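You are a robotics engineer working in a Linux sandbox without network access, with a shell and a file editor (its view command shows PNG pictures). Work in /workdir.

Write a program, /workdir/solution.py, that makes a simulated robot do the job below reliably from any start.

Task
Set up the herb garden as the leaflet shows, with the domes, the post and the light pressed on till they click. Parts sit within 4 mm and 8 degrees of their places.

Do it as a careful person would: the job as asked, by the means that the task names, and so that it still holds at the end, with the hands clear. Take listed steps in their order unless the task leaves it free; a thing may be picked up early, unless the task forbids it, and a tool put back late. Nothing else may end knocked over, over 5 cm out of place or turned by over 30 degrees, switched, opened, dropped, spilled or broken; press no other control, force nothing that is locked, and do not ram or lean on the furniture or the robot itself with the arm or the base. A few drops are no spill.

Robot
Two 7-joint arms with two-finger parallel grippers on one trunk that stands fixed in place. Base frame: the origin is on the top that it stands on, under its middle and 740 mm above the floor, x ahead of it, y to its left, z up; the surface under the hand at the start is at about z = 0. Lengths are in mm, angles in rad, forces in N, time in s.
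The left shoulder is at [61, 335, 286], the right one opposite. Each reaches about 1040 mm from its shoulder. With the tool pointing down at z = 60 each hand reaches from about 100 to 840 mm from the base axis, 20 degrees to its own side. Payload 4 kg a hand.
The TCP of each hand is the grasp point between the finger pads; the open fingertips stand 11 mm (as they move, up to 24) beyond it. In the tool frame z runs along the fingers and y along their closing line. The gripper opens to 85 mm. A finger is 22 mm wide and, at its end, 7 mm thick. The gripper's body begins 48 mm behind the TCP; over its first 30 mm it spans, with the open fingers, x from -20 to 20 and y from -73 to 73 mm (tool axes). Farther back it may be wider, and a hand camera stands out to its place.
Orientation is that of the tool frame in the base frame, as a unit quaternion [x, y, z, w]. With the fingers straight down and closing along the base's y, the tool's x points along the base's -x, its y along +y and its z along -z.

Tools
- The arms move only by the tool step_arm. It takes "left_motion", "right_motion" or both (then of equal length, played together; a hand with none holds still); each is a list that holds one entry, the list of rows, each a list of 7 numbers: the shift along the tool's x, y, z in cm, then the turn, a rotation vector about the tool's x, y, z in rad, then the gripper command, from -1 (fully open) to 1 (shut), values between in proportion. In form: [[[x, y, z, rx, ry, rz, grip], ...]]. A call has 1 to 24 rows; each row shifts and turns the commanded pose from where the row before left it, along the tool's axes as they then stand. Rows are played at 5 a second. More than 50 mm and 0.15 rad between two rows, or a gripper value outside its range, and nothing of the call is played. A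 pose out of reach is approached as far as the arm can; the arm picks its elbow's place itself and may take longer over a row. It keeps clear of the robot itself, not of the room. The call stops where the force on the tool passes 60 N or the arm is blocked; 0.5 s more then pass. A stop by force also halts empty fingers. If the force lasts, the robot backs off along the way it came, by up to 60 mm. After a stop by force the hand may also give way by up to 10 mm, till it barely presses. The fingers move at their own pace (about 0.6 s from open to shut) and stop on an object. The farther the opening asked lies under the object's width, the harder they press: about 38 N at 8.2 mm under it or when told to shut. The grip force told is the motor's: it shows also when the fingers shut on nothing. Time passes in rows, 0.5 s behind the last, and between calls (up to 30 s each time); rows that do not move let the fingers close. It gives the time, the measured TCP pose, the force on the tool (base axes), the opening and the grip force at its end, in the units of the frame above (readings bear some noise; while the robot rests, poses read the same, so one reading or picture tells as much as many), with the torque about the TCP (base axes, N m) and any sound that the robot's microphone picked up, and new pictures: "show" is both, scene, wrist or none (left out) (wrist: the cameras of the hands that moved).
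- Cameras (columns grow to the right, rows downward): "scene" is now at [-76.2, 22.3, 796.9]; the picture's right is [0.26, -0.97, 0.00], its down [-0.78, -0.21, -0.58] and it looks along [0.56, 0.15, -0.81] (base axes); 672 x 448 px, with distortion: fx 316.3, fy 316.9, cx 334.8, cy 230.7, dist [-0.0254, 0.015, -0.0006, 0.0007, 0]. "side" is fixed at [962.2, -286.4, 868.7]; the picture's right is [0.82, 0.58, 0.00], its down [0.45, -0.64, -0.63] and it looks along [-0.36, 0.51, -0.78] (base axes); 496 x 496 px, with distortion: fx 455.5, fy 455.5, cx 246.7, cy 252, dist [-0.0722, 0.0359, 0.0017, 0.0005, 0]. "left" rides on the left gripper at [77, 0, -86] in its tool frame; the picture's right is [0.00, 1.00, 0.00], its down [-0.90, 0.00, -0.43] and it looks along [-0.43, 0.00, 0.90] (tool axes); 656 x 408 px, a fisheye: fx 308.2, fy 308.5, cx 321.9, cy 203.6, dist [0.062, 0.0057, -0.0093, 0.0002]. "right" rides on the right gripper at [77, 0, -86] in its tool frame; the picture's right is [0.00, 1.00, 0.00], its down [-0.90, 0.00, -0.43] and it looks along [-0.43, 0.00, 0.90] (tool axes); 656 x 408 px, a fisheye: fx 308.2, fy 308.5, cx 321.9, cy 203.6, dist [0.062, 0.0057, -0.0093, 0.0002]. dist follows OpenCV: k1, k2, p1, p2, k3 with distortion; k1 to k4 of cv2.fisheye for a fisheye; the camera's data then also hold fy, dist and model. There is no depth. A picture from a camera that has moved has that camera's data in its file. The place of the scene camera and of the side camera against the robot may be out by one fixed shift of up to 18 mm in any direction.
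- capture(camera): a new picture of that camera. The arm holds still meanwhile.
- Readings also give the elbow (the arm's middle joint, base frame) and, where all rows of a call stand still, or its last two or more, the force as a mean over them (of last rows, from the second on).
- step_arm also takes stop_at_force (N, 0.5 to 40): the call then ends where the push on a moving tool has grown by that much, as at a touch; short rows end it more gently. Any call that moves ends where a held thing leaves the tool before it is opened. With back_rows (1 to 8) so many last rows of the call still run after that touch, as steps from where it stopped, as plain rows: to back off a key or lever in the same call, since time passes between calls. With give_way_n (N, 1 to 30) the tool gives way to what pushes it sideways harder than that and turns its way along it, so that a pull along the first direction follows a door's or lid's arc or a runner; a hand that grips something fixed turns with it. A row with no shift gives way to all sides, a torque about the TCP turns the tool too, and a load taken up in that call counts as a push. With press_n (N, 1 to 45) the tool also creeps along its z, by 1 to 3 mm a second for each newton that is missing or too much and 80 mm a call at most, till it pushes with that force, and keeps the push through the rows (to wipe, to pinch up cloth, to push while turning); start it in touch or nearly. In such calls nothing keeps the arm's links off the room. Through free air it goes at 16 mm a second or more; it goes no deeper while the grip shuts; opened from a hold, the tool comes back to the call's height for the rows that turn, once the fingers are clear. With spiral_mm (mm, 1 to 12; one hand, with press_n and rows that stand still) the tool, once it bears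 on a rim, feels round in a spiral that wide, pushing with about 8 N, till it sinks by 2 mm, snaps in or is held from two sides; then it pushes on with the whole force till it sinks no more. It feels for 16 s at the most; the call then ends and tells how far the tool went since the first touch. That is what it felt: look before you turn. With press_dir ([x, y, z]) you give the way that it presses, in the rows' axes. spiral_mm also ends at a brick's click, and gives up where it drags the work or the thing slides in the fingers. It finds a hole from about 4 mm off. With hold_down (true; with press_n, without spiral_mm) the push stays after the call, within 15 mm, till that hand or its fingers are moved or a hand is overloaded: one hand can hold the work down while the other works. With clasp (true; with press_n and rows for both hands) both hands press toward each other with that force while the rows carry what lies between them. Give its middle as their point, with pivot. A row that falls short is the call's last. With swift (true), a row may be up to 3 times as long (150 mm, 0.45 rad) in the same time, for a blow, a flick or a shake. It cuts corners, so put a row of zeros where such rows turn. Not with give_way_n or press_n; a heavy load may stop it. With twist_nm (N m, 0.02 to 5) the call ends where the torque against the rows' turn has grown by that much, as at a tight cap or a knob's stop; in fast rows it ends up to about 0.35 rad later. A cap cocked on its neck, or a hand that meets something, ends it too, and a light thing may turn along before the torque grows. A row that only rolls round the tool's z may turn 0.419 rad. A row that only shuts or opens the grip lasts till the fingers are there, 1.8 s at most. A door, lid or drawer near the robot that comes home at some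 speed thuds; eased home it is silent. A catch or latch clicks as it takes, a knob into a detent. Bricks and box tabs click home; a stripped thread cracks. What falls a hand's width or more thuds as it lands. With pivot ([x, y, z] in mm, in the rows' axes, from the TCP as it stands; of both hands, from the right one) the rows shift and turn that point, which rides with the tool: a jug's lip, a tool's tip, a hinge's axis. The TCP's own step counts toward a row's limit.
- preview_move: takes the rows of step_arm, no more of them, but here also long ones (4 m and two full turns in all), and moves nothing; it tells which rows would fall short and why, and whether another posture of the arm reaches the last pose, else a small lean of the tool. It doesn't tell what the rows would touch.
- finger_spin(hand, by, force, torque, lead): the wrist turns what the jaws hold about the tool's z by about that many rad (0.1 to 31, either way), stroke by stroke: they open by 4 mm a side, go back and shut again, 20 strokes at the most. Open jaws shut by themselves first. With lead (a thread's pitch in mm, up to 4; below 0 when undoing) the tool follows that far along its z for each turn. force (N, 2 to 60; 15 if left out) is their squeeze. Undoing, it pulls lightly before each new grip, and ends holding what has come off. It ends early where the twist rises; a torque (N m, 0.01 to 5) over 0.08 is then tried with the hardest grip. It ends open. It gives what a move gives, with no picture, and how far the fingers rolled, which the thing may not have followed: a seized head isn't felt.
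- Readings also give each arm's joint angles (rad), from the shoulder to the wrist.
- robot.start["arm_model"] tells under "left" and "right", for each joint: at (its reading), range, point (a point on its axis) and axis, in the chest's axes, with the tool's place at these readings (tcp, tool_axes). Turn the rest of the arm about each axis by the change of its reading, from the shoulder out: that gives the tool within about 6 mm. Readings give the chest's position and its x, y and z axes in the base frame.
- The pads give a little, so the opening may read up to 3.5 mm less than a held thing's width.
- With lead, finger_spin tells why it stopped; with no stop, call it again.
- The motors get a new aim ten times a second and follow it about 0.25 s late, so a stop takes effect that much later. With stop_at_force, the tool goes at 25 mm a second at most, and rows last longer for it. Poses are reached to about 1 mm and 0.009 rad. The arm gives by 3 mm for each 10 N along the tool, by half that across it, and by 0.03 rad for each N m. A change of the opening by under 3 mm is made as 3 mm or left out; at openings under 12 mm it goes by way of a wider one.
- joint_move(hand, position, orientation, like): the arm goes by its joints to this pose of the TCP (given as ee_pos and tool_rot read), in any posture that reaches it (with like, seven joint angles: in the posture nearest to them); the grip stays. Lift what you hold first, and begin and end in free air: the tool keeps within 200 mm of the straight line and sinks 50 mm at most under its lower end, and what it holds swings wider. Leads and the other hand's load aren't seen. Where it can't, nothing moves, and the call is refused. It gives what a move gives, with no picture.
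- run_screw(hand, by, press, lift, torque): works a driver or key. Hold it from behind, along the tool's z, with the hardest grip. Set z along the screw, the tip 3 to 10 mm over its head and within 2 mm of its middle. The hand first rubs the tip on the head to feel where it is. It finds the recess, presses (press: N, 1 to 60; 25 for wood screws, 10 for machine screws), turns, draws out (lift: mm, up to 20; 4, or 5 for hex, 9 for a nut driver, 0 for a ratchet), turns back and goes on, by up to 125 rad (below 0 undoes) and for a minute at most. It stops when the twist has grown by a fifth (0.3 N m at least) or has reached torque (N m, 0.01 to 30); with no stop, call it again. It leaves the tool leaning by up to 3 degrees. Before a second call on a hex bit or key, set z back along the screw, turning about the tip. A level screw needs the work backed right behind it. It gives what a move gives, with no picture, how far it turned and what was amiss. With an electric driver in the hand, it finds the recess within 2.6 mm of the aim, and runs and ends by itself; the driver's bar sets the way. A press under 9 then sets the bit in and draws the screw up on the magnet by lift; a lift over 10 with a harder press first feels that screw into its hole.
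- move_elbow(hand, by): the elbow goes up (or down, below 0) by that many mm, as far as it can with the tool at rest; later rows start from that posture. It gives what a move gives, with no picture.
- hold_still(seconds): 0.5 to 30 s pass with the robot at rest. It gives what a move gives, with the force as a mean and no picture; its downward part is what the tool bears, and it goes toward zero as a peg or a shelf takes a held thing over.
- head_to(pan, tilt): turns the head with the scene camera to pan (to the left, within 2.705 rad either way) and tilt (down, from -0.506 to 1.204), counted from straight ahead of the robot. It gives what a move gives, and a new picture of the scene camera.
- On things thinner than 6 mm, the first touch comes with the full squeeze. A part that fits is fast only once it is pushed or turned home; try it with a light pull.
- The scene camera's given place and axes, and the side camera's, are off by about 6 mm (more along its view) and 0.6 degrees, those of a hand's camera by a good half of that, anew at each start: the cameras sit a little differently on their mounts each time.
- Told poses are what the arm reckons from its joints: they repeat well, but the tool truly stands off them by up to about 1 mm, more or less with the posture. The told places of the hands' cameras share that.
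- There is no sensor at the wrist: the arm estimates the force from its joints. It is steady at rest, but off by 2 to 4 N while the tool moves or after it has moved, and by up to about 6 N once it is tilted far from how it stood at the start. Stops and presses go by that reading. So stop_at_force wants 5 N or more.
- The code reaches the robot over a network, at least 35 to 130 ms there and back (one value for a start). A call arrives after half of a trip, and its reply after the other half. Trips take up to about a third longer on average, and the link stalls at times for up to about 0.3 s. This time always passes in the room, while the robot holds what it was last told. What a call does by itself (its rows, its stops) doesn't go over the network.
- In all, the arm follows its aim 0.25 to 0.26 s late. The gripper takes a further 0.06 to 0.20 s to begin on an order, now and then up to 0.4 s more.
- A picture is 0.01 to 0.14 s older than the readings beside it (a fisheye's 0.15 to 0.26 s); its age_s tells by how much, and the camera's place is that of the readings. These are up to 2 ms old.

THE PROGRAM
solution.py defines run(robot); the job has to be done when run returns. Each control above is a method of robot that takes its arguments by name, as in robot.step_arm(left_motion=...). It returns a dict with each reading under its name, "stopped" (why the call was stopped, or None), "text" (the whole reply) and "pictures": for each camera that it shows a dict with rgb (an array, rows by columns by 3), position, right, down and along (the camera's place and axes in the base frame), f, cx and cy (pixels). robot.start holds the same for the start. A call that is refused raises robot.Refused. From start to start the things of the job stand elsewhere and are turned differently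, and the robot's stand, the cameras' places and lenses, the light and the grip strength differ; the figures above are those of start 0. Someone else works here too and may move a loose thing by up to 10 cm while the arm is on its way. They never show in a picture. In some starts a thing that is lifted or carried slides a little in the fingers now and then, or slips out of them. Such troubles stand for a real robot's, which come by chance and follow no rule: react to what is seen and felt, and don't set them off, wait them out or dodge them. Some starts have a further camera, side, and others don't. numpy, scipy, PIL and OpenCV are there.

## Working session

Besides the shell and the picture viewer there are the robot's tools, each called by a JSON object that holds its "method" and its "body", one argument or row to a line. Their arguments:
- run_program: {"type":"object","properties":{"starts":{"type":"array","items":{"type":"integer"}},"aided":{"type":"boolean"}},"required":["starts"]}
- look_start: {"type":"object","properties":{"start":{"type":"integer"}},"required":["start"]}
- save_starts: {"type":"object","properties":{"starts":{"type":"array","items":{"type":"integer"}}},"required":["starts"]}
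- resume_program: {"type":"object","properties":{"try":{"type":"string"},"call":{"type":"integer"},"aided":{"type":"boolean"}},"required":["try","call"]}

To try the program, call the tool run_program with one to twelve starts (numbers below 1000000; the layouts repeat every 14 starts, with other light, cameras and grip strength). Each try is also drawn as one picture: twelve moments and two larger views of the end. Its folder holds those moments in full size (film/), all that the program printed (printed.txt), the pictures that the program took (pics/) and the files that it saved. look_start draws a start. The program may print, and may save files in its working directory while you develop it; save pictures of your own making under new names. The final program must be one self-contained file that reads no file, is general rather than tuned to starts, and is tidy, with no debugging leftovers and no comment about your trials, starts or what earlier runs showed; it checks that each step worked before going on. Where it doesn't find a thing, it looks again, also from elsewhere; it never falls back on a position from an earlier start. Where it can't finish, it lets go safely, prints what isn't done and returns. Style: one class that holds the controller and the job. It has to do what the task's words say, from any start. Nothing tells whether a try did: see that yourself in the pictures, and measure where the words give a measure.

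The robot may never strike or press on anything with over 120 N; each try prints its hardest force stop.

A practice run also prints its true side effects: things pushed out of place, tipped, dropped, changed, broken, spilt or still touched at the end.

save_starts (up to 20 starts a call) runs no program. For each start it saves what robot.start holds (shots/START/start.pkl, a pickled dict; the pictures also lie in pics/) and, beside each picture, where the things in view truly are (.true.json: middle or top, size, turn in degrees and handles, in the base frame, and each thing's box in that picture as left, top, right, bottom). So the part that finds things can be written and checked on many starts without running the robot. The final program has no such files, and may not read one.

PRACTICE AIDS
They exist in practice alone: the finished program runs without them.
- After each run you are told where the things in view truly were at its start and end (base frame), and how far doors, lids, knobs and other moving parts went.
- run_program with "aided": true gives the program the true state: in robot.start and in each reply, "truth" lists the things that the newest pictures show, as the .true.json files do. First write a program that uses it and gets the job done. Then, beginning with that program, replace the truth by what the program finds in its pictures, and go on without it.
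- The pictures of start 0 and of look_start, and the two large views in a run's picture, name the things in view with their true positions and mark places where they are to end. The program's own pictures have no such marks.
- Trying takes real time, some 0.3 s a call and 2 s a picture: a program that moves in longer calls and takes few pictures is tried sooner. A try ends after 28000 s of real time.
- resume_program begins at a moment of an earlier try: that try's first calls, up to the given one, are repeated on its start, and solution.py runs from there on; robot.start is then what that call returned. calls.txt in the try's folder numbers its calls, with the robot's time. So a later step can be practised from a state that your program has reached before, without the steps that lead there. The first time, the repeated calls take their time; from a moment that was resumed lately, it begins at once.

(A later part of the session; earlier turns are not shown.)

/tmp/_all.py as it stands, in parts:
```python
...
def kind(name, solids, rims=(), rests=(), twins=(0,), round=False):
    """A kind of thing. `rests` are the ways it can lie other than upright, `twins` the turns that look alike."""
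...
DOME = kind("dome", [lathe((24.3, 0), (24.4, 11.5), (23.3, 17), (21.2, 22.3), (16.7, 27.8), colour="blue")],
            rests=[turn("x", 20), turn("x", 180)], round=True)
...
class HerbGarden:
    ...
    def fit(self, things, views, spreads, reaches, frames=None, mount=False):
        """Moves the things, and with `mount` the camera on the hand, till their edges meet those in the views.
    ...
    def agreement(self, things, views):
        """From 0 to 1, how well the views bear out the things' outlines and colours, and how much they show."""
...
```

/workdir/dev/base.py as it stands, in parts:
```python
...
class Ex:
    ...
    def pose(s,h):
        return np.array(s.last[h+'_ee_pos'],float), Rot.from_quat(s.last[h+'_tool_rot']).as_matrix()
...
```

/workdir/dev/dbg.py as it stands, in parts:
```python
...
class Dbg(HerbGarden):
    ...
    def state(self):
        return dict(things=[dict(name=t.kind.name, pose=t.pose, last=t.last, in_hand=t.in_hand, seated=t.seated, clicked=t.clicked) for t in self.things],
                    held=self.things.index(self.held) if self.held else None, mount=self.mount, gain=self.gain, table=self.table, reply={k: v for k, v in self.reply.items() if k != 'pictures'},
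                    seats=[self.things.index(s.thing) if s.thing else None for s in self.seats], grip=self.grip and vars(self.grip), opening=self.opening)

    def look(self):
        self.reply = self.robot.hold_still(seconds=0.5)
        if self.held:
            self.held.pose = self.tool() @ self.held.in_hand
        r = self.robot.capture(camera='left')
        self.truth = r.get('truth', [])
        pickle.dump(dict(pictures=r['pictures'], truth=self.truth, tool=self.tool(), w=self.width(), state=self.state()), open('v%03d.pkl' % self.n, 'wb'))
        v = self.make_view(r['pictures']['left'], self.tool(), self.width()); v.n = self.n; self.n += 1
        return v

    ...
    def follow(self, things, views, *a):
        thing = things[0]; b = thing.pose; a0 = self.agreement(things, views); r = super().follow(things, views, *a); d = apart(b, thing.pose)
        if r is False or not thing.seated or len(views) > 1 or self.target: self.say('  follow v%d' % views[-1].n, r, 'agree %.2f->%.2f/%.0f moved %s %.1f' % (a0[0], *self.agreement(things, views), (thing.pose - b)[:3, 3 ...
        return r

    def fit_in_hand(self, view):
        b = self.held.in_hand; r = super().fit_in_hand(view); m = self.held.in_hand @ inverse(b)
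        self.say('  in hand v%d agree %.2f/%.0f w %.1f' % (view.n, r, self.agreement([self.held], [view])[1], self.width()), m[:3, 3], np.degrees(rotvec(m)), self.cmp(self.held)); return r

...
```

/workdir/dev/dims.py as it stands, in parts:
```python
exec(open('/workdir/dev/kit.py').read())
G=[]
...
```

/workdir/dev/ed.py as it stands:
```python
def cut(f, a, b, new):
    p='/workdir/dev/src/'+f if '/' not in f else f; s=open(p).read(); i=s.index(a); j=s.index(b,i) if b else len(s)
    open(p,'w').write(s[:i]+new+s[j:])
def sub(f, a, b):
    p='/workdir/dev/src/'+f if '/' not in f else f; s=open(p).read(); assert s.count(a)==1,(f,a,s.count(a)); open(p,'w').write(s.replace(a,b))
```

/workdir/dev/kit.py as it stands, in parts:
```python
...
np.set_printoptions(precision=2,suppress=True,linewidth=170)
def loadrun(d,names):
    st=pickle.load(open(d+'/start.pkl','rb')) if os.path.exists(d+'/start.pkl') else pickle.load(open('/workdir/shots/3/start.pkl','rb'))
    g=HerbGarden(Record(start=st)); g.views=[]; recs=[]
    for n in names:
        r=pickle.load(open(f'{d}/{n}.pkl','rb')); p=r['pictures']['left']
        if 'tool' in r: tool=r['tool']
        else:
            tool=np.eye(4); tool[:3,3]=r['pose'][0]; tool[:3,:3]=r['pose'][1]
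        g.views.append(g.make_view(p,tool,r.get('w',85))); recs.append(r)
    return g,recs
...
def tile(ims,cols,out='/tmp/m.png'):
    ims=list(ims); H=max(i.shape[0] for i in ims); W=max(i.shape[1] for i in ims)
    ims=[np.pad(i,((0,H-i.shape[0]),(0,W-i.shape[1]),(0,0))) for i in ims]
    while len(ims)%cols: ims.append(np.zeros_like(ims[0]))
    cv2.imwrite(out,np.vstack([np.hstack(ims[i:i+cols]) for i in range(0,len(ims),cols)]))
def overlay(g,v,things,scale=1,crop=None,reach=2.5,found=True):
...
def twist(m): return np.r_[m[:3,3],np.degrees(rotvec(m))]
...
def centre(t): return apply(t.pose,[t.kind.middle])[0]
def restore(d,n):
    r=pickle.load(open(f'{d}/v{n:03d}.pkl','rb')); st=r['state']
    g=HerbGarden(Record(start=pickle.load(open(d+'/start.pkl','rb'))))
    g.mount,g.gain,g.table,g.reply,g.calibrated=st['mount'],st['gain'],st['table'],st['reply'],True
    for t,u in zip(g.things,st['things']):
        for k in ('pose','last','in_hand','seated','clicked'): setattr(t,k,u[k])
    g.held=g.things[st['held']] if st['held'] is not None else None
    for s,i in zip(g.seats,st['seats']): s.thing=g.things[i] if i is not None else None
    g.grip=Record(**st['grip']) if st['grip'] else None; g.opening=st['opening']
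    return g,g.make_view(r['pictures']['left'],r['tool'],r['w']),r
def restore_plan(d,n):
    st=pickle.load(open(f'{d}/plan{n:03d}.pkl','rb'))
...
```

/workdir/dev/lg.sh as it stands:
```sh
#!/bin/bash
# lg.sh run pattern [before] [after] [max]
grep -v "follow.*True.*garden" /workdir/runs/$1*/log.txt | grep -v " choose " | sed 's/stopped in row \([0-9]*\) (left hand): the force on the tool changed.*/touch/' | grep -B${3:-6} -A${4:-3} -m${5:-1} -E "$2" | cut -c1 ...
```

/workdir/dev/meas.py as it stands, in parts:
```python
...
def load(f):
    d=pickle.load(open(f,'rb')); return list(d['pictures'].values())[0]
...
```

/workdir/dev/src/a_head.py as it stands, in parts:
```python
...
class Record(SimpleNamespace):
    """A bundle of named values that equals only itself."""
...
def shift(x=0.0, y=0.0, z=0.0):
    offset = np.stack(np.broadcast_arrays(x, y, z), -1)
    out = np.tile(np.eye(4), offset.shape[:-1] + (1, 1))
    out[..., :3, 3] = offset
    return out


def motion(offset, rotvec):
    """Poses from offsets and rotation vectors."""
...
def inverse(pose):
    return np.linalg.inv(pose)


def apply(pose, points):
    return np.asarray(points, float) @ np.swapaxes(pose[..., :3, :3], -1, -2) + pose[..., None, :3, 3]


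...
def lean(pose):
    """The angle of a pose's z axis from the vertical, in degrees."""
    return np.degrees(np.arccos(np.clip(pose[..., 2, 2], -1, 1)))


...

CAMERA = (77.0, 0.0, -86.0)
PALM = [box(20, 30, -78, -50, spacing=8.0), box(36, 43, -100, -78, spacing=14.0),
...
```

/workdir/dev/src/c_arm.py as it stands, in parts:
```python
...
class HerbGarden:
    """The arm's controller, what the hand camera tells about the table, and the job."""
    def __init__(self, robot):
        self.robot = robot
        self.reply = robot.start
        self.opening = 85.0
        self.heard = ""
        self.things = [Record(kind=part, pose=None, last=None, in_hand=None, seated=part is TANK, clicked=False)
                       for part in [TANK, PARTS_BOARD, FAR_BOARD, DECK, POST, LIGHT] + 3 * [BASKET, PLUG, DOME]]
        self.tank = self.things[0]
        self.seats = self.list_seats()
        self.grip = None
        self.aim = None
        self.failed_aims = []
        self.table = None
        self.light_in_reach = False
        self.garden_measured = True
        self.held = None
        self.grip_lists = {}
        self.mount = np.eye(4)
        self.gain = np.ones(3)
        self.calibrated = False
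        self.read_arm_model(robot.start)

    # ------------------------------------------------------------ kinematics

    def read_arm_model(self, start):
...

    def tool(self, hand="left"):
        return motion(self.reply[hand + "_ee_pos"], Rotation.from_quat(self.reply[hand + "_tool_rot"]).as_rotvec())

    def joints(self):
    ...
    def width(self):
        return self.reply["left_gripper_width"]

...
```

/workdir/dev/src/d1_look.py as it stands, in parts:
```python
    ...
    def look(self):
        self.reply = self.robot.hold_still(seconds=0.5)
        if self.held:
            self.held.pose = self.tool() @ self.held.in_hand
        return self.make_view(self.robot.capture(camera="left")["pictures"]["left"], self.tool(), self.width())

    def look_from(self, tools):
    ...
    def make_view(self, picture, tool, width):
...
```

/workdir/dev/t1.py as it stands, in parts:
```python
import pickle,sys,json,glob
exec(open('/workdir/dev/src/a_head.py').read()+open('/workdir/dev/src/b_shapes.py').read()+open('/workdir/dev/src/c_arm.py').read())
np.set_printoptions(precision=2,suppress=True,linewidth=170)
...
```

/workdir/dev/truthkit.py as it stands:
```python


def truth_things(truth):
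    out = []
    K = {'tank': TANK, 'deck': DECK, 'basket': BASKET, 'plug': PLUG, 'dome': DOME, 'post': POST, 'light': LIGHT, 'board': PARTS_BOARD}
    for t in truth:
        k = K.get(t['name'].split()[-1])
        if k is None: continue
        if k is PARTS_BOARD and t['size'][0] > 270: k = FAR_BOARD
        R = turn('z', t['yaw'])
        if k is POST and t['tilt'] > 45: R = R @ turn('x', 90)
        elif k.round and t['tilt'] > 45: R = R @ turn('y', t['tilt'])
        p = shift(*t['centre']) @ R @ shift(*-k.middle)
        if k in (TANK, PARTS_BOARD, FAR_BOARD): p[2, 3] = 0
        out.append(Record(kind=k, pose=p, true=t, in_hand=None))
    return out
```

```bash
cd /workdir && cp -r dev/src dev/src_v2 && cat > /tmp/e1.py <<'EOF'
exec(open('/workdir/dev/ed.py').read())
sub('a_head.py','CAMERA = (77.0, 0.0, -86.0)','CAMERA = (76.8, 0.0, -86.1)')
sub('c_arm.py','''        self.mount = np.eye(4)
''','''        self.biases = []
        self.mount = np.eye(4)
''')
sub('c_arm.py','''        self.read_arm_model(robot.start)
''','''        self.read_arm_model(robot.start)
        self.note_bias(robot.start["pictures"]["left"])
''')
sub('c_arm.py','''    def tool(self, hand="left"):
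        return motion(self.reply[hand + "_ee_pos"], Rotation.from_quat(self.reply[hand + "_tool_rot"]).as_rotvec())
''','''    def reading(self, hand):
        return motion(self.reply[hand + "_ee_pos"], Rotation.from_quat(self.reply[hand + "_tool_rot"]).as_rotvec())

    def note_bias(self, picture):
        """The tool's readings stand off the camera's told places by a steady shift; each picture measures it."""
        self.biases.append(picture["position"] - apply(self.reading("left"), [CAMERA])[0])

    def tool(self, hand="left"):
        return shift(*np.mean(self.biases, 0)) @ self.reading(hand)
''')
sub('d1_look.py','''        return self.make_view(self.robot.capture(camera="left")["pictures"]["left"], self.tool(), self.width())
''','''        picture = self.robot.capture(camera="left")["pictures"]["left"]
        self.note_bias(picture)
        return self.make_view(picture, self.tool(), self.width())
''')
sub('/workdir/dev/dbg.py','''        self.truth = r.get('truth', [])
        pickle''','''        self.truth = r.get('truth', []); self.note_bias(r['pictures']['left'])
        pickle''')
sub('/workdir/dev/dbg.py',"opening=self.opening)","opening=self.opening, bias=np.mean(self.biases, 0))")
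s=open('/workdir/dev/kit.py').read()
s=s.replace("g=HerbGarden(Record(start=st)); g.views","g=new(st); g.views").replace("g=HerbGarden(Record(start=pickle.load(open(d+'/start.pkl','rb'))))","g=new(pickle.load(open(d+'/start.pkl','rb')))")
s=s.replace("def loadrun(d,names):","""def new(st):
    st=dict(st); st['pictures']={'left':{'position':apply(motion(st['left_ee_pos'],Rotation.from_quat(st['left_tool_rot']).as_rotvec()),[CAMERA])[0]}}
    return HerbGarden(Record(start=st))
def loadrun(d,names):""")
s=s.replace("    return g,g.make_view(r['pictures']['left'],r['tool'],r['w']),r","""    g.biases=[st['bias']] if 'bias' in st else [r['pictures']['left']['position']-apply(r['tool'],[CAMERA])[0]]
    return g,g.make_view(r['pictures']['left'],g.tool(),r['w']),r""")
s=s.replace("g.opening=st['opening']\n    return g\n","g.opening=st['opening']; g.biases=[st.get('bias',np.zeros(3))]\n    return g\n")
open('/workdir/dev/kit.py','w').write(s)
EOF
python /tmp/e1.py && cat > /tmp/a2.py <<'EOF'
exec(open('/workdir/dev/kit.py').read())
import re
np.set_printoptions(precision=1)
for d in ['runs/023_start8','runs/023_start2','runs/023_start3']:
    print(d)
    for n in [int(x) for x in re.findall(r'in hand v(\d+)',open(d+'/log.txt').read())]:
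        g,v,r=restore(d,n)
        nom=inverse(g.grip.hold); g.held.in_hand=nom
        a=g.fit_in_hand(v); m=g.held.in_hand@inverse(nom)
        print(n,g.held.kind.name,'%.2f'%a,'w',v.width,twist(m), '%.0f'%(180-lean(v.tool)))
EOF
python /tmp/a2.py
```

```text
runs/023_start8
14 deck 0.86 w 5.2 [ 1.2 -0.1  0.7  0.2  0.6  0.2] 16
15 deck 0.84 w 5.2 [ 0.9 -0.1  0.5  0.4  0.5  0.3] 15
23 light 0.88 w 52.1 [ 1.4  0.1  1.  -0.5 -0.6 -0.5] 40
24 light 0.88 w 52.1 [ 1.5  0.2  1.2 -0.6 -0.3 -0.6] 41
34 basket 0.76 w 42.8 [ 1.4  0.1 -0.1 -0.6  0.6  0. ] 0
35 basket 0.75 w 42.8 [ 1.4  0.1 -0.3 -0.4  0.8  0. ] 1
40 basket 0.72 w 42.4 [ 1.3 -0.   0.  -0.5 -0.   0.1] 10
41 basket 0.76 w 42.0 [ 0.9  0.1 -0.3 -0.5  0.4  0.1] 10
46 basket 0.76 w 42.8 [ 1.3  0.  -0.1 -0.1  0.4  0. ] 0
47 basket 0.66 w 42.8 [1.2 0.1 0.3 0.  0.7 0. ] 1
52 plug 0.92 w 29.2 [ 0.1  0.  -0.3 -0.1  0.9  0.1] 50
59 plug 0.91 w 28.8 [ 1.1  0.   0.3 -0.2 -0.1  0.1] 15
60 plug 0.82 w 28.3 [-0.2  0.   2.7 -0.4  1.4 -0.2] 80
69 plug 0.87 w 29.2 [ 1.1  0.1  0.5 -0.6  0.5  0. ] 0
70 plug 0.84 w 29.2 [ 1.1  0.   0.5 -0.6  0.8  0. ] 1
75 plug 0.83 w 28.3 [ 0.8  0.   0.1 -0.2  0.4  0.1] 20
76 plug 0.89 w 28.3 [ 1.   0.   0.2 -0.4  0.5  0.1] 20
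81 dome 0.71 w 45.1 [ 0.2  0.2  1.5 -0.2  2.9 -0.1] 30
82 dome 0.76 w 45.1 [ 0.2  0.2  1.7 -0.4  7.5  0.2] 30
86 dome 0.81 w 45.1 [ 0.9  0.1  0.1 -0.   0.4  0. ] 10
87 dome 0.70 w 45.1 [ 1.   0.1  0.1 -0.2  0.1 -0. ] 10
96 dome 0.75 w 45.6 [ 0.9  0.2  0.2 -0.4  0.5  0.2] 20
97 dome 0.73 w 45.1 [ 1.3  0.1  0.  -0.1 -0.1  0.2] 26
103 post 0.64 w 22.1 [-0.  -1.6  0.1 -7.   0.3  2.1] 20
104 post 0.78 w 22.1 [-2.8  0.3  2.7 -0.3  0.3  0.1] 71
105 post 0.76 w 22.1 [-2.3  0.3  1.5 -0.7  0.4  0.2] 70
109 post 0.60 w 12.8 [ 0.7  0.   0.3 -0.2  0.1 -0. ] 0
110 post 0.69 w 12.8 [-0.   0.2 -0.  -0.3  0.6  0.5] 0
111 post 0.60 w 12.8 [-0.1  0.1 -0.  -0.4  0.2  0.1] 3
112 post 0.62 w 12.8 [ 0.1  0.   0.1 -0.4 -0.5  0.1] 4
runs/023_start2
31 deck 0.87 w 4.8 [ 0.5  0.1  0.3  0.1  0.1 -0.2] 16
32 deck 0.83 w 4.8 [ 0.6  0.1  0.4  0.2  0.  -0.1] 16
40 light 0.91 w 38.1 [ 1.  -0.2  0.4 -0.3 -0.6  0.2] 40
41 light 0.89 w 38.1 [ 1.1 -0.2  0.6 -0.5 -0.6  0.4] 40
45 basket 0.74 w 42.9 [ 0.8  0.1 -0.2 -0.9  0.2  0.1] 10
46 basket 0.72 w 42.9 [ 0.7  0.2  0.  -0.8  0.6  0. ] 10
51 basket 0.55 w 48.3 [ 0.4  0.1 -0.2 -0.2  9.5 -0.3] 50
52 basket 0.62 w 48.3 [ 0.3  0.1 -0.3 -0.5  1.8  0.4] 59
57 basket 0.75 w 42.4 [ 1.3  0.1  0.2 -0.4  0.6  0. ] 0
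58 basket 0.75 w 42.4 [ 1.   0.  -0.2 -0.4  0.8  0. ] 0
63 plug 0.88 w 29.1 [ 0.5  0.   0.2  0.2  0.3 -0.2] 30
64 plug 0.89 w 29.1 [ 0.4  0.   0.1 -0.2  0.4 -0. ] 30
69 plug 0.88 w 29.1 [ 0.   0.1 -0.1 -0.5  0.3  0. ] 20
70 plug 0.87 w 29.1 [ 0.3  0.  -0.2 -0.3  0.4  0. ] 20
75 plug 0.90 w 28.8 [ 0.2  0.1 -0.1 -0.5  0.3  0.1] 20
76 plug 0.85 w 28.8 [ 0.   0.  -0.1  0.1  0.6  0. ] 20
81 dome 0.74 w 45.6 [ 1.4  0.3  1.  -0.5  0.4  0.1] 15
82 dome 0.82 w 45.6 [ 1.6  0.2  0.8 -0.6  0.3  0. ] 0
86 dome 0.79 w 45.1 [ 0.3  0.1  0.1 -0.1 -0.2 -0.1] 30
87 dome 0.78 w 45.1 [ 0.7  0.1 -0.  -0.2 -0.4 -0. ] 30
91 dome 0.65 w 44.5 [-0.6  0.1 -2.1 -0.1 15.2 -0.1] 30
92 dome 0.61 w 44.5 [ 0.9 -0.   0.5  0.3 11.1 -0.1] 45
93 dome 0.86 w 47.7 [-5.3  0.  -0.9  0.4 16.  -0.6] 46
97 post 0.75 w 22.1 [ 0.5  0.3  0.3 -0.4  0.6  0.3] 20
98 post 0.84 w 22.1 [-0.4  0.1  0.  -0.4  0.8  0.1] 69
99 post 0.71 w 22.1 [-0.2  0.1  0.1 -0.5  0.7  0.2] 69
103 post 0.60 w 13.1 [ 0.4  0.1  0.2 -0.   0.2  0.3] 0
104 post 0.65 w 13.1 [0.6 0.  0.2 0.1 0.3 0.1] 0
111 light 0.92 w 38.1 [ 0.1 -0.2  0.3 -0.  -0.9  0.4] 29
112 light 0.75 w 38.1 [ 0.7  0.   1.  -0.1 -1.2  0.4] 30
runs/023_start3
14 deck 0.89 w 4.8 [-1.  -0.2 -1.2 -0.   0.2  0. ] 8
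15 deck 0.81 w 4.8 [-1.1 -0.1 -1.3  0.3  0.2 -0. ] 8
23 light 0.80 w 52.5 [ 0.5 -0.1  1.1 -0.6 -1.   0.2] 51
24 light 0.86 w 52.5 [-0.5 -0.2  1.2 -1.   0.1 -0.1] 56
28 basket 0.79 w 48.1 [ 1.8  0.1  0.6 -0.4 -0.7  0.2] 16
29 basket 0.56 w 47.7 [ 1.1 -0.   0.3  0.2 -0.5 -0.3] 69
34 basket 0.76 w 42.0 [ 0.4 -0.   0.1  0.2  0.5 -0. ] 0
35 basket 0.75 w 42.0 [ 0.6 -0.  -0.1  0.1  0.9 -0. ] 2
40 basket 0.74 w 42.8 [-0.7  0.   0.3  0.3  0.6 -0.1] 10
41 basket 0.73 w 42.8 [-0.6 -0.  -0.   0.4  0.8 -0. ] 11
46 plug 0.88 w 28.8 [ 0.8 -0.   0.1 -0.2  0.5 -0. ] 10
47 plug 0.88 w 28.8 [ 0.9 -0.   0.  -0.3  0.7  0. ] 10
52 plug 0.88 w 29.2 [ 0.   0.   0.1 -0.2  0.6  0. ] 20
53 plug 0.88 w 29.2 [ 0.3  0.   0.2  0.1  0.6 -0.1] 20
58 plug 0.87 w 28.8 [-6.8  0.   1.5 -0.9 10.3  0.6] 40
59 plug 0.86 w 28.3 [-6.2  0.   2.8 -0.4 10.7  0.3] 50
64 dome 0.80 w 46.0 [ 0.3  0.1  0.5 -0.3  0.1  0.1] 30
65 dome 0.85 w 46.0 [ 0.4  0.1  0.4 -0.3  0.2  0.1] 30
69 dome 0.84 w 45.6 [ 0.1  0.1 -0.1 -0.2  0.1 -0.1] 40
70 dome 0.86 w 45.6 [-0.3  0.   0.1 -0.   1.  -0. ] 40
74 dome 0.80 w 45.1 [ 0.6 -0.1 -0.1 -0.1  0.1  0.1] 10
```

```bash
cd /workdir && cat > /tmp/a3.py <<'EOF'
exec(open('/workdir/dev/kit.py').read())
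ims=[]
for d,n in [('runs/023_start2',91),('runs/023_start2',92),('runs/023_start2',87),('runs/023_start8',82)]:
    g,v,r=restore(d,n)
    nom=inverse(g.grip.hold); g.held.in_hand=nom; g.held.pose=v.tool@nom
    c=Record(kind=Record(corners=np.vstack([g.held.kind.corners+o for o in ([8,8,8],[-8,-8,-8],[8,-8,-8],[-8,8,8])])),pose=g.held.pose)
    ims.append(overlay(g,v,[],330,crop=[c],found=False))
    sq=np.diag([1,(v.width-.8)/48,1,1]); g.held.pose=v.tool@sq@nom
    ims.append(overlay(g,v,[g.held],330,crop=[c],found=False))
    a=g.fit_in_hand(v); g.held.pose=v.tool@sq@g.held.in_hand
    ims.append(overlay(g,v,[g.held],330,crop=[c],found=False))
    print([ (t['name'],t['tilt']) for t in r['truth'] if 'dome' in t['name']], lean(v.tool@nom), lean(v.tool@g.held.in_hand))
tile(ims,3)
EOF
python /tmp/a3.py; dev/lg.sh 023_start2 "in hand v91" 6 14
```

```text
[('grow dome', 1), ('grow dome', 0), ('grow dome', 0)] 0.1410580056701783 15.111643244165217
[('grow dome', 15), ('grow dome', 0), ('grow dome', 0)] 15.32342921350237 4.241298307377831
[('grow dome', 0), ('grow dome', 0), ('grow dome', 0)] 0.18125545331051665 0.3875113702783496
[('grow dome', 1), ('grow dome', 0), ('grow dome', 0)] 0.24002250227507893 7.715990343496277
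 556.1      {'press_n': 22} off [ 1.4  4.  -1.5] F [-6.8  0.8 21.3] w 48.8 heard: snap  
 557.5      {'press_n': 3} off [ 1.3  3.9 -1.4] F [-0.8 -0.4  1.6] w 48.8   
 561.5   follow v88 True agree 0.67->0.80/40 moved [1.6 0.5 0.3] 0.2 dome at [609.6 238.2 100.3] tilt 0.2 yaw 120.4 | err [ 0.1  0.5 -0.7] true tilt 0 yaw 138
 561.5 FETCH dome at [269.6 348.6  23.9] tilt 0.0 yaw 160.0 | err [ 0.1 -0.1 -1.1] true tilt 0 yaw -176 grip at [-5.7 -0.  26.4] lean 30 head -20 w 48.0
 566.9   follow v89 True agree 0.78->0.81/38 moved [-1.1  0.4 -0. ] 0.0 dome at [268.5 349.   23.9] tilt 0.0 yaw 160.0 | err [-1.   0.4 -1.2] true tilt 0 yaw -176
 570.2   follow v90 True agree 0.77->0.78/42 moved [-0.5  0.3 -0. ] 0.0 dome at [267.9 349.3  23.8] tilt 0.0 yaw 160.0 | err [-1.6  0.6 -1.2] true tilt 0 yaw -176
 578.8   in hand v91 agree 0.66/29 w 44.5 [-1.6  0.  -2.1] [ 0.1 15.3 -0.2] dome at [270.2 349.2  70.4] tilt 15.2 yaw 160.3 | err [ 1.7 -0.5  0.4] true tilt 1 yaw -176
 578.8 INSERT dome 9 lean 45 head -105
 584.2   in hand v92 agree 0.64/30 w 44.5 [ 3.8  0.  -1.7] [-0.1  0.4  0.1] dome at [563.6 155.7 139.3] tilt 0.5 yaw 74.7 | err [ 0.1 -5.  -0.7] true tilt 15 yaw 100
 587.9      {'stop_at_force': 7} off [ 1.   1.5 12.4] F [-1.2  0.1  2.1] w 48.0  touch
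 590.1      {'press_n': 10} off [ 1.5  1.5 12.2] F [-2.7  0.7  9.2] w 48.0   
 607.0      {'press_n': 12, 'spiral_mm': 4} off [1.4 7.7 6.5] F [-6.5 -7.3  8.4] w 47.7   
 608.4      {'press_n': 3} off [2.  8.2 6.7] F [-4.  -7.1  3.3] w 47.7   
Setback: the dome doesn't go in
 612.5 INSERT dome 9 lean 46 head 105
 621.6   in hand v93 agree 0.88/24 w 47.7 [-5.8 -0.   2. ] [ 0.3  3.6 -0.2] dome at [566.3 156.3 142.8] tilt 3.7 yaw -75.3 | err [ 0.8 -0.4 -0.2] true tilt 2 yaw -50
 624.5      {'stop_at_force': 7} off [1.1 2.2 3.3] F [0.5 1.4 2.1] w 47.7   
 626.3      {'press_n': 22} off [1.8 2.2 0.4] F [-2.8  4.2 22.6] w 47.7 heard: snap  
 627.7      {'press_n': 3} off [1.6 2.2 0.7] F [0.1 2.5 2.8] w 47.7   
 631.6   follow v94 True agree 0.85->0.87/34 moved [-0.2  0.1 -0.9] 1.2 dome at [567.6 162.2  99.9] tilt 1.2 yaw -74.8 | err [ 1.1 -1.5 -1.2] true tilt 0 yaw -50
 631.6 FETCH post at [169.5 202.3  23.7] tilt 89.8 yaw 0.1 | err [-0.1 -0.4 -0.3] true tilt 90 yaw 0 grip at [  0.   14.2 190.2] lean 20 head -90 w 24.0
```

View /tmp/m.png

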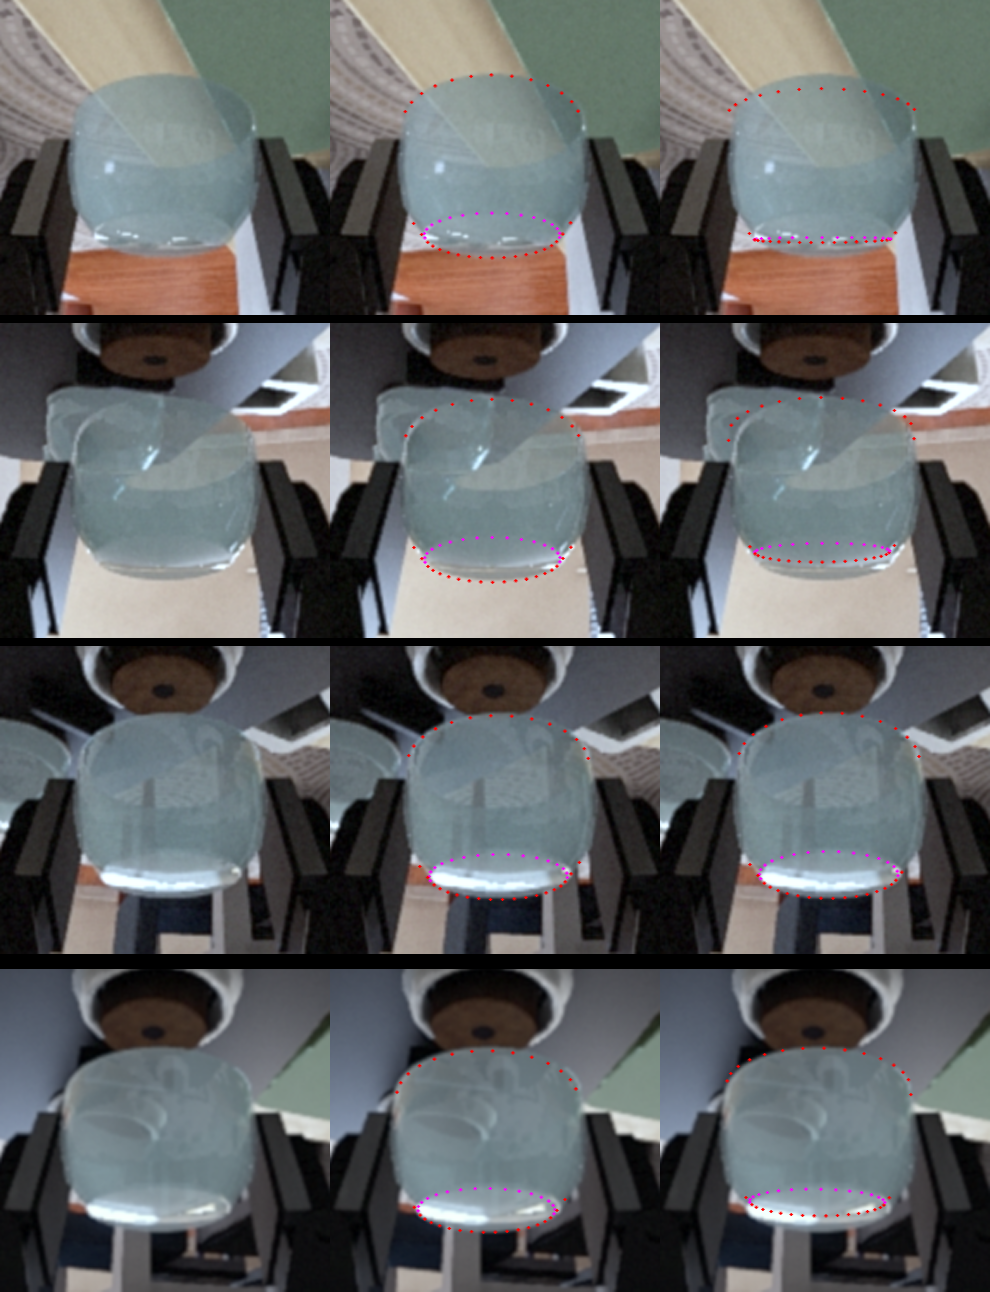

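```bash
cd /workdir && cat > /tmp/a4.py <<'EOF'
exec(open('/workdir/dev/kit.py').read())
import re
np.set_printoptions(precision=1)
for d in sorted(glob.glob('runs/02[0-3]_*')):
    for n in [int(x) for x in re.findall(r'in hand v(\d+)',open(d+'/log.txt').read())]:
        try: g,v,r=restore(d,n)
        except Exception as e: continue
        thing=g.held
        nom=inverse(g.grip.hold)
        squash = np.diag([1, min((v.width - 0.8) / g.grip.width, 1) if thing.kind is DOME else 1, 1, 1])
        out=[]
        for spread,reaches in (((1.5, 0.4, 1.0, 1.5, 2, 1.5), (5, 3, 2, 1.5)),((6, 0.6, 6, 3, 12, 3), (14, 10, 7, 4, 2.5, 1.5))):
            thing.pose=v.tool@squash@nom
            g.fit([thing],[v],[spread],reaches,[v.tool]); a=g.agreement([thing],[v])
            out.append((a,twist(inverse(v.tool)@thing.pose@inverse(squash@nom))))
        if np.abs(out[0][1]-out[1][1]).max()>2.5 or np.abs(out[0][1]).max()>2.5:
            tr=[t for t in r['truth'] if thing.kind.name in t['name']]
            tr=min(tr,key=lambda t:np.linalg.norm(np.subtract(t['centre'],centre(thing))))['tilt'] if tr else None
            print(d[5:],n,thing.kind.name,'%.2f/%.0f'%out[0][0],out[0][1],'| %.2f/%.0f'%out[1][0],out[1][1],'nomtilt %.0f true'%lean(v.tool@nom),tr)
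EOF
python /tmp/a4.py
```

```text
020_start1 36 basket 0.67/52 [-0.9  0.2  0.  -0.6  0.7 -0. ] | 0.68/54 [-2.1  0.2  2.7 -0.8  1.  -0.1] nomtilt 0 true 0
020_start8 70 dome 0.77/31 [ 0.6  0.1  0.2 -0.3 -0.6  0. ] | 0.77/31 [-0.4 -0.   2.1  1.1  2.  -0.3] nomtilt 0 true 0Traceback (most recent call last):
  File "/tmp/a4.py", line 5, in <module>
    for n in [int(x) for x in re.findall(r'in hand v(\d+)',open(d+'/log.txt').read())]:
                                                           ~~~~^^^^^^^^^^^^^^
FileNotFoundError: [Errno 2] No such file or directory: 'runs/021_start1/log.txt'
```

```bash
cd /workdir && sed -i "s#runs/02\[0-3\]_\*#runs/02[23]_*#" /tmp/a4.py && python /tmp/a4.py
```

```text
022_start1 36 basket 0.67/50 [-1.6  0.1 -0.2 -0.4  0.3 -0. ] | 0.67/51 [-3.1  0.2  2.7 -0.9  0.7 -0.3] nomtilt 1 true 0
022_start1 65 dome 0.83/36 [-0.9  0.3  0.2 -0.8 -0.6  0.2] | 0.70/33 [-3.  -0.2  4.3  1.5 14.9 -0.5] nomtilt 1 true 2
022_start1 74 post 0.56/32 [-0.1  0.1  0.  -1.   0.8 -1.3] | 0.57/35 [ 0.6 -0.  -0.1 -1.1  3.5 -0.8] nomtilt 90 true 86
022_start1 75 post 0.68/33 [ 0.4  0.   0.1 -1.   1.1 -1.2] | 0.77/31 [ 1.  -0.  -1.7 -0.5  4.2 -1.7] nomtilt 4 true 0
022_start1 76 post 0.54/35 [ 0.4  0.1  0.1 -1.1 -0.1 -1.4] | 0.70/31 [ 0.4  0.  -0.7 -0.7  3.8 -1.8] nomtilt 4 true 1
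022_start8 69 dome 0.70/31 [ 0.8  0.   0.  -0.  -0.5 -0. ] | 0.75/30 [ 0.6  0.2  0.7 -0.6  3.5  0.1] nomtilt 0 true 1
023_start0 46 plug 0.88/27 [ 0.3  0.   0.1 -0.1 -0.5 -0.2] | 0.90/27 [ 2.   0.1 -1.3 -0.4 -4.2 -0.5] nomtilt 82 true 83
023_start0 47 plug 0.88/27 [ 0.3  0.1 -0.3 -0.4  0.3  0.1] | 0.90/27 [ 1.3  0.1 -1.  -0.6 -4.2  0.1] nomtilt 1 true 2
023_start2 51 basket 0.53/60 [-0.7  0.  -0.2  0.2  0.6 -0.2] | 0.59/44 [ 0.4  0.1 -0.2 -0.2  9.5 -0.3] nomtilt 0 true 1
023_start2 52 basket 0.62/43 [ 0.3  0.1 -0.3 -0.5  1.8  0.4] | 0.64/44 [-1.   0.   1.4 -0.7  4.3  0.8] nomtilt 9 true 9
023_start2 63 plug 0.88/27 [ 0.5  0.   0.2  0.2  0.3 -0.2] | 0.72/26 [-7.7 -0.  -1.8 -0.3 17.8  0.5] nomtilt 0 true 1
023_start2 91 dome 0.65/32 [ 0.2  0.1 -0.1 -0.4 -0.   0.1] | 0.69/28 [-0.6  0.1 -2.1 -0.1 15.2 -0.1] nomtilt 0 true 1
023_start2 92 dome 0.59/32 [ 0.5  0.1  0.2 -0.3  0.2  0.1] | 0.65/30 [ 0.9 -0.   0.5  0.3 11.1 -0.1] nomtilt 15 true 15
023_start2 93 dome 0.53/33 [ 0.1 -0.   0.   0.   0.5  0. ] | 0.90/24 [-5.3  0.  -0.9  0.4 16.  -0.6] nomtilt 16 true 2
023_start3 29 basket 0.56/45 [ 1.1 -0.   0.3  0.2 -0.5 -0.3] | 0.60/45 [ 0.9 -0.   3.6  0.4  3.5  0. ] nomtilt 2 true 4
023_start3 58 plug 0.85/28 [ 0.2  0.   0.1 -0.9  0.4  0.6] | 0.91/27 [-6.8  0.   1.5 -0.9 10.3  0.6] nomtilt 0 true 2
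023_start3 59 plug 0.84/27 [ 0.7  0.   0.8 -0.4  1.1  0.2] | 0.90/27 [-6.2  0.   2.8 -0.4 10.7  0.3] nomtilt 10 true 9
023_start3 70 dome 0.86/31 [-0.3  0.   0.1 -0.   1.  -0. ] | 0.87/30 [-0.5  0.   0.4  0.1  4.2 -0.3] nomtilt 0 true 0
023_start8 59 plug 0.91/26 [ 1.1  0.   0.3 -0.2 -0.1  0.1] | 0.92/26 [ 2.7  0.  -0.7 -0.4 -4.9  0.1] nomtilt 83 true 82
023_start8 60 plug 0.82/26 [ 0.7  0.  -0.1 -0.1  0.6  0.2] | 0.86/26 [-0.2  0.   2.7 -0.4  1.4 -0.2] nomtilt 1 true 1
023_start8 81 dome 0.70/31 [ 0.7 -0.  -0.   0.2 -0.4 -0. ] | 0.75/30 [ 0.2  0.2  1.5 -0.2  2.9 -0.1] nomtilt 0 true 1
023_start8 82 dome 0.73/31 [ 1.   0.  -0.3 -0.  -0.6 -0. ] | 0.80/29 [ 0.2  0.2  1.7 -0.4  7.5  0.2] nomtilt 0 true 1
023_start8 96 dome 0.75/33 [ 0.9  0.2  0.2 -0.4  0.5  0.2] | 0.77/33 [-0.7  0.1  3.3 -0.4  6.1  0.2] nomtilt 0 true 1
023_start8 104 post 0.77/37 [-0.6  0.1 -0.  -0.4  0.6  0. ] | 0.82/38 [-2.8  0.3  2.7 -0.3  0.3  0.1] nomtilt 1 true 1
023_start8 111 post 0.60/34 [-0.1  0.1 -0.  -0.4  0.2  0.1] | 0.58/38 [-0.7  0.1  1.6 -1.   3.8  0.3] nomtilt 3 true 3
```

```bash
cd /workdir && head -20 runs/023_start0/log.txt | cut -c1-170; dev/lg.sh 023_start0 "SETDOWN \[675" 3 8; python - <<'EOF'
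import re,glob,numpy as np
R=[]
for f in glob.glob('/workdir/runs/02[23]*/log.txt'):
    for m in re.finditer(r'follow v(\d+) (\w+) agree ([\d.]+)->([\d.]+)/(\d+).*garden',open(f).read()):
        R.append((m[2],float(m[3]),float(m[4]),int(m[5]),f[14:24],m[1]))
print(len(R)); print([r for r in R if r[0]!='True' or r[2]<0.66])
EOF
```

```text
  63.0   follow v11 False agree 0.32->0.32/1060 moved [0. 0. 0.] 0.0 deck at [535.7 222.5  83.5] tilt 0.0 yaw -86.5 | err [-207.3   25.5   61.5] true tilt 0 yaw -91
  63.0   follow v11 False agree 0.23->0.23/263 moved [0. 0. 0.] 0.0 post at [609.1 227.  149.5] tilt 0.0 yaw -86.5 | err [450.1  26.  125.5] true tilt 90 yaw 0
  63.0 find_missing 12 views up to v11 True []
  63.0 survey 79s mount [-0.2 -1.1 -2.5] [ 0.1 -0.3  0.2]
  63.0    tank at [551.8 223.3  39. ] tilt 0.0 yaw -86.5 | err [0. 0. 0.] true tilt 0 yaw -87
  63.0    parts board at [262.7 199.2  13. ] tilt 0.0 yaw 179.8 | err [-0.1 -0.1  1. ] true tilt 0 yaw 180
  63.0    far board at [815.4 193.    4.7] tilt 0.0 yaw 179.5 | err [552.6  -6.3  -7.3] true tilt 0 yaw 180
  63.0    deck at [743.3 193.9  21.5] tilt 0.0 yaw 89.5 | err [ 0.6 -1.4 -0.5] true tilt 0 yaw -91
  63.0    post at [159.1 198.9  23.8] tilt 89.8 yaw -0.2 | err [ 0.3 -0.4 -0.3] true tilt 90 yaw 0
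  63.0    light at [957.9 195.2  20.4] tilt 5.2 yaw 4.2 | err [ 0.2 -1.1 -0.6] true tilt 5 yaw 4
  63.0    basket at [356.8 198.8  36. ] tilt 0.0 yaw 88.5 | err [ 0.1  0.6 -0. ] true tilt 0 yaw 180
  63.0    plug at [393.9 362.1  28. ] tilt 0.0 yaw -26.7 | err [ 0.1 -0.2 -0. ] true tilt 0 yaw 73
  63.0    dome at [216.4 198.9  23.9] tilt 0.0 yaw 160.0 | err [-0.4 -0.4 -1.1] true tilt 0 yaw 180
  63.0    basket at [372.5 125.7  36. ] tilt 0.0 yaw 137.3 | err [-0.3  0.5 -0. ] true tilt 0 yaw 44
  63.0    plug at [284.7 108.7  38. ] tilt 0.0 yaw 9.6 | err [ 0.9 -0.6 -0. ] true tilt 0 yaw 180
  63.0    dome at [216.  108.6  23.9] tilt 0.0 yaw 160.0 | err [ 0.3 -0.6 -1.1] true tilt 0 yaw 180
  63.0    basket at [229.4 274.6  36. ] tilt 0.0 yaw -34.8 | err [ 0.6  0.3 -0. ] true tilt 0 yaw 82
  63.0    plug at [421.6 277.9  11.9] tilt 82.0 yaw 94.6 | err [-0.2  0.6 -0.2] true tilt 82 yaw 127
  63.0    dome at [284.8 343.7  23.9] tilt 0.0 yaw 160.0 | err [-0.  -0.6 -1.1] true tilt 0 yaw 97
  63.0 choose 0.1s cost 0.2 
 523.4   follow v84 True agree 0.68->0.69/61 moved [0.3 0.4 0. ] 0.2 post at [159.  199.3  23.8] tilt 89.8 yaw -0.4 | err [ 1.2  0.1 -0.3] true tilt 90 yaw 0
 526.6   follow v85 True agree 0.70->0.70/62 moved [-0.3  0.4  0.1] 0.1 post at [158.7 199.7  23.8] tilt 89.9 yaw -0.4 | err [ 1.   0.5 -0.3] true tilt 90 yaw 0
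 533.5   in hand v86 agree 0.70/43 w 22.0 [-0.2  0.3  0. ] [0.1 1.4 0.4] post at [158.8 200.2  67. ] tilt 88.5 yaw -0.9 | err [ 0.  -0.1 -0. ] true tilt 88 yaw -1
 533.5 SETDOWN [675. 155.  10.] 100
 545.3   in hand v87 agree 0.77/34 w 22.0 [-0.8  0.  -0.2] [-0.4  0.8 -0.9] post at [676.7 152.3 154.5] tilt 1.6 yaw 100.1 | err [-0.  -0.   0.5] true tilt 1 yaw 102
 548.2   in hand v88 agree 0.71/36 w 22.0 [-0.6  0.  -0.2] [0.1 0.  0.1] post at [675.1 155.4 117.5] tilt 0.4 yaw 100.2 | err [-0.6  0.2  0.4] true tilt 1 yaw 102
 550.9      {'stop_at_force': 5} [662.6 153.6 202.7] F [ 0.1 -0.7  0.4] w 22.0  touch
 555.6   follow v89 False agree 0.23->0.23/65 moved [0. 0. 0.] 0.0 post at [674.7 155.  109.5] tilt 0.0 yaw 99.9 | err [33.9 -9.3 43.5] true tilt 61 yaw 83
Setback: the post didn't stay
 589.5   follow v93 False agree 0.24->0.24/207 moved [0. 0. 0.] 0.0 post at [608.5 226.8 149.5] tilt 0.0 yaw -86.2 | err [-32.3  62.6  83.5] true tilt 61 yaw 83
 589.5 find_missing 4 views up to v93 False ['lost']
 644.4   follow v105 False agree 0.23->0.23/439 moved [0. 0. 0.] 0.0 post at [608.5 226.8 149.5] tilt 0.0 yaw -86.2 | err [-32.3  62.6  83.5] true tilt 61 yaw 83
175
[('True', 0.58, 0.61, 166, '023_start0', '47'), ('None', 0.0, 0.0, 0, '022_start1', '15'), ('True', 0.6, 0.6, 30, '022_start1', '16'), ('True', 0.59, 0.6, 37, '022_start1', '17'), ('True', 0.54, 0.65, 180, '023_start8', '60'), ('False', 0.29, 0.29, 8, '023_start2', '12'), ('None', 0.0, 0.0, 0, '023_start2', '32'), ('True', 0.58, 0.58, 18, '023_start2', '33'), ('None', 0.0, 0.0, 0, '023_start2', '34'), ('True', 0.6, 0.6, 37, '023_start3', '17')]
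```

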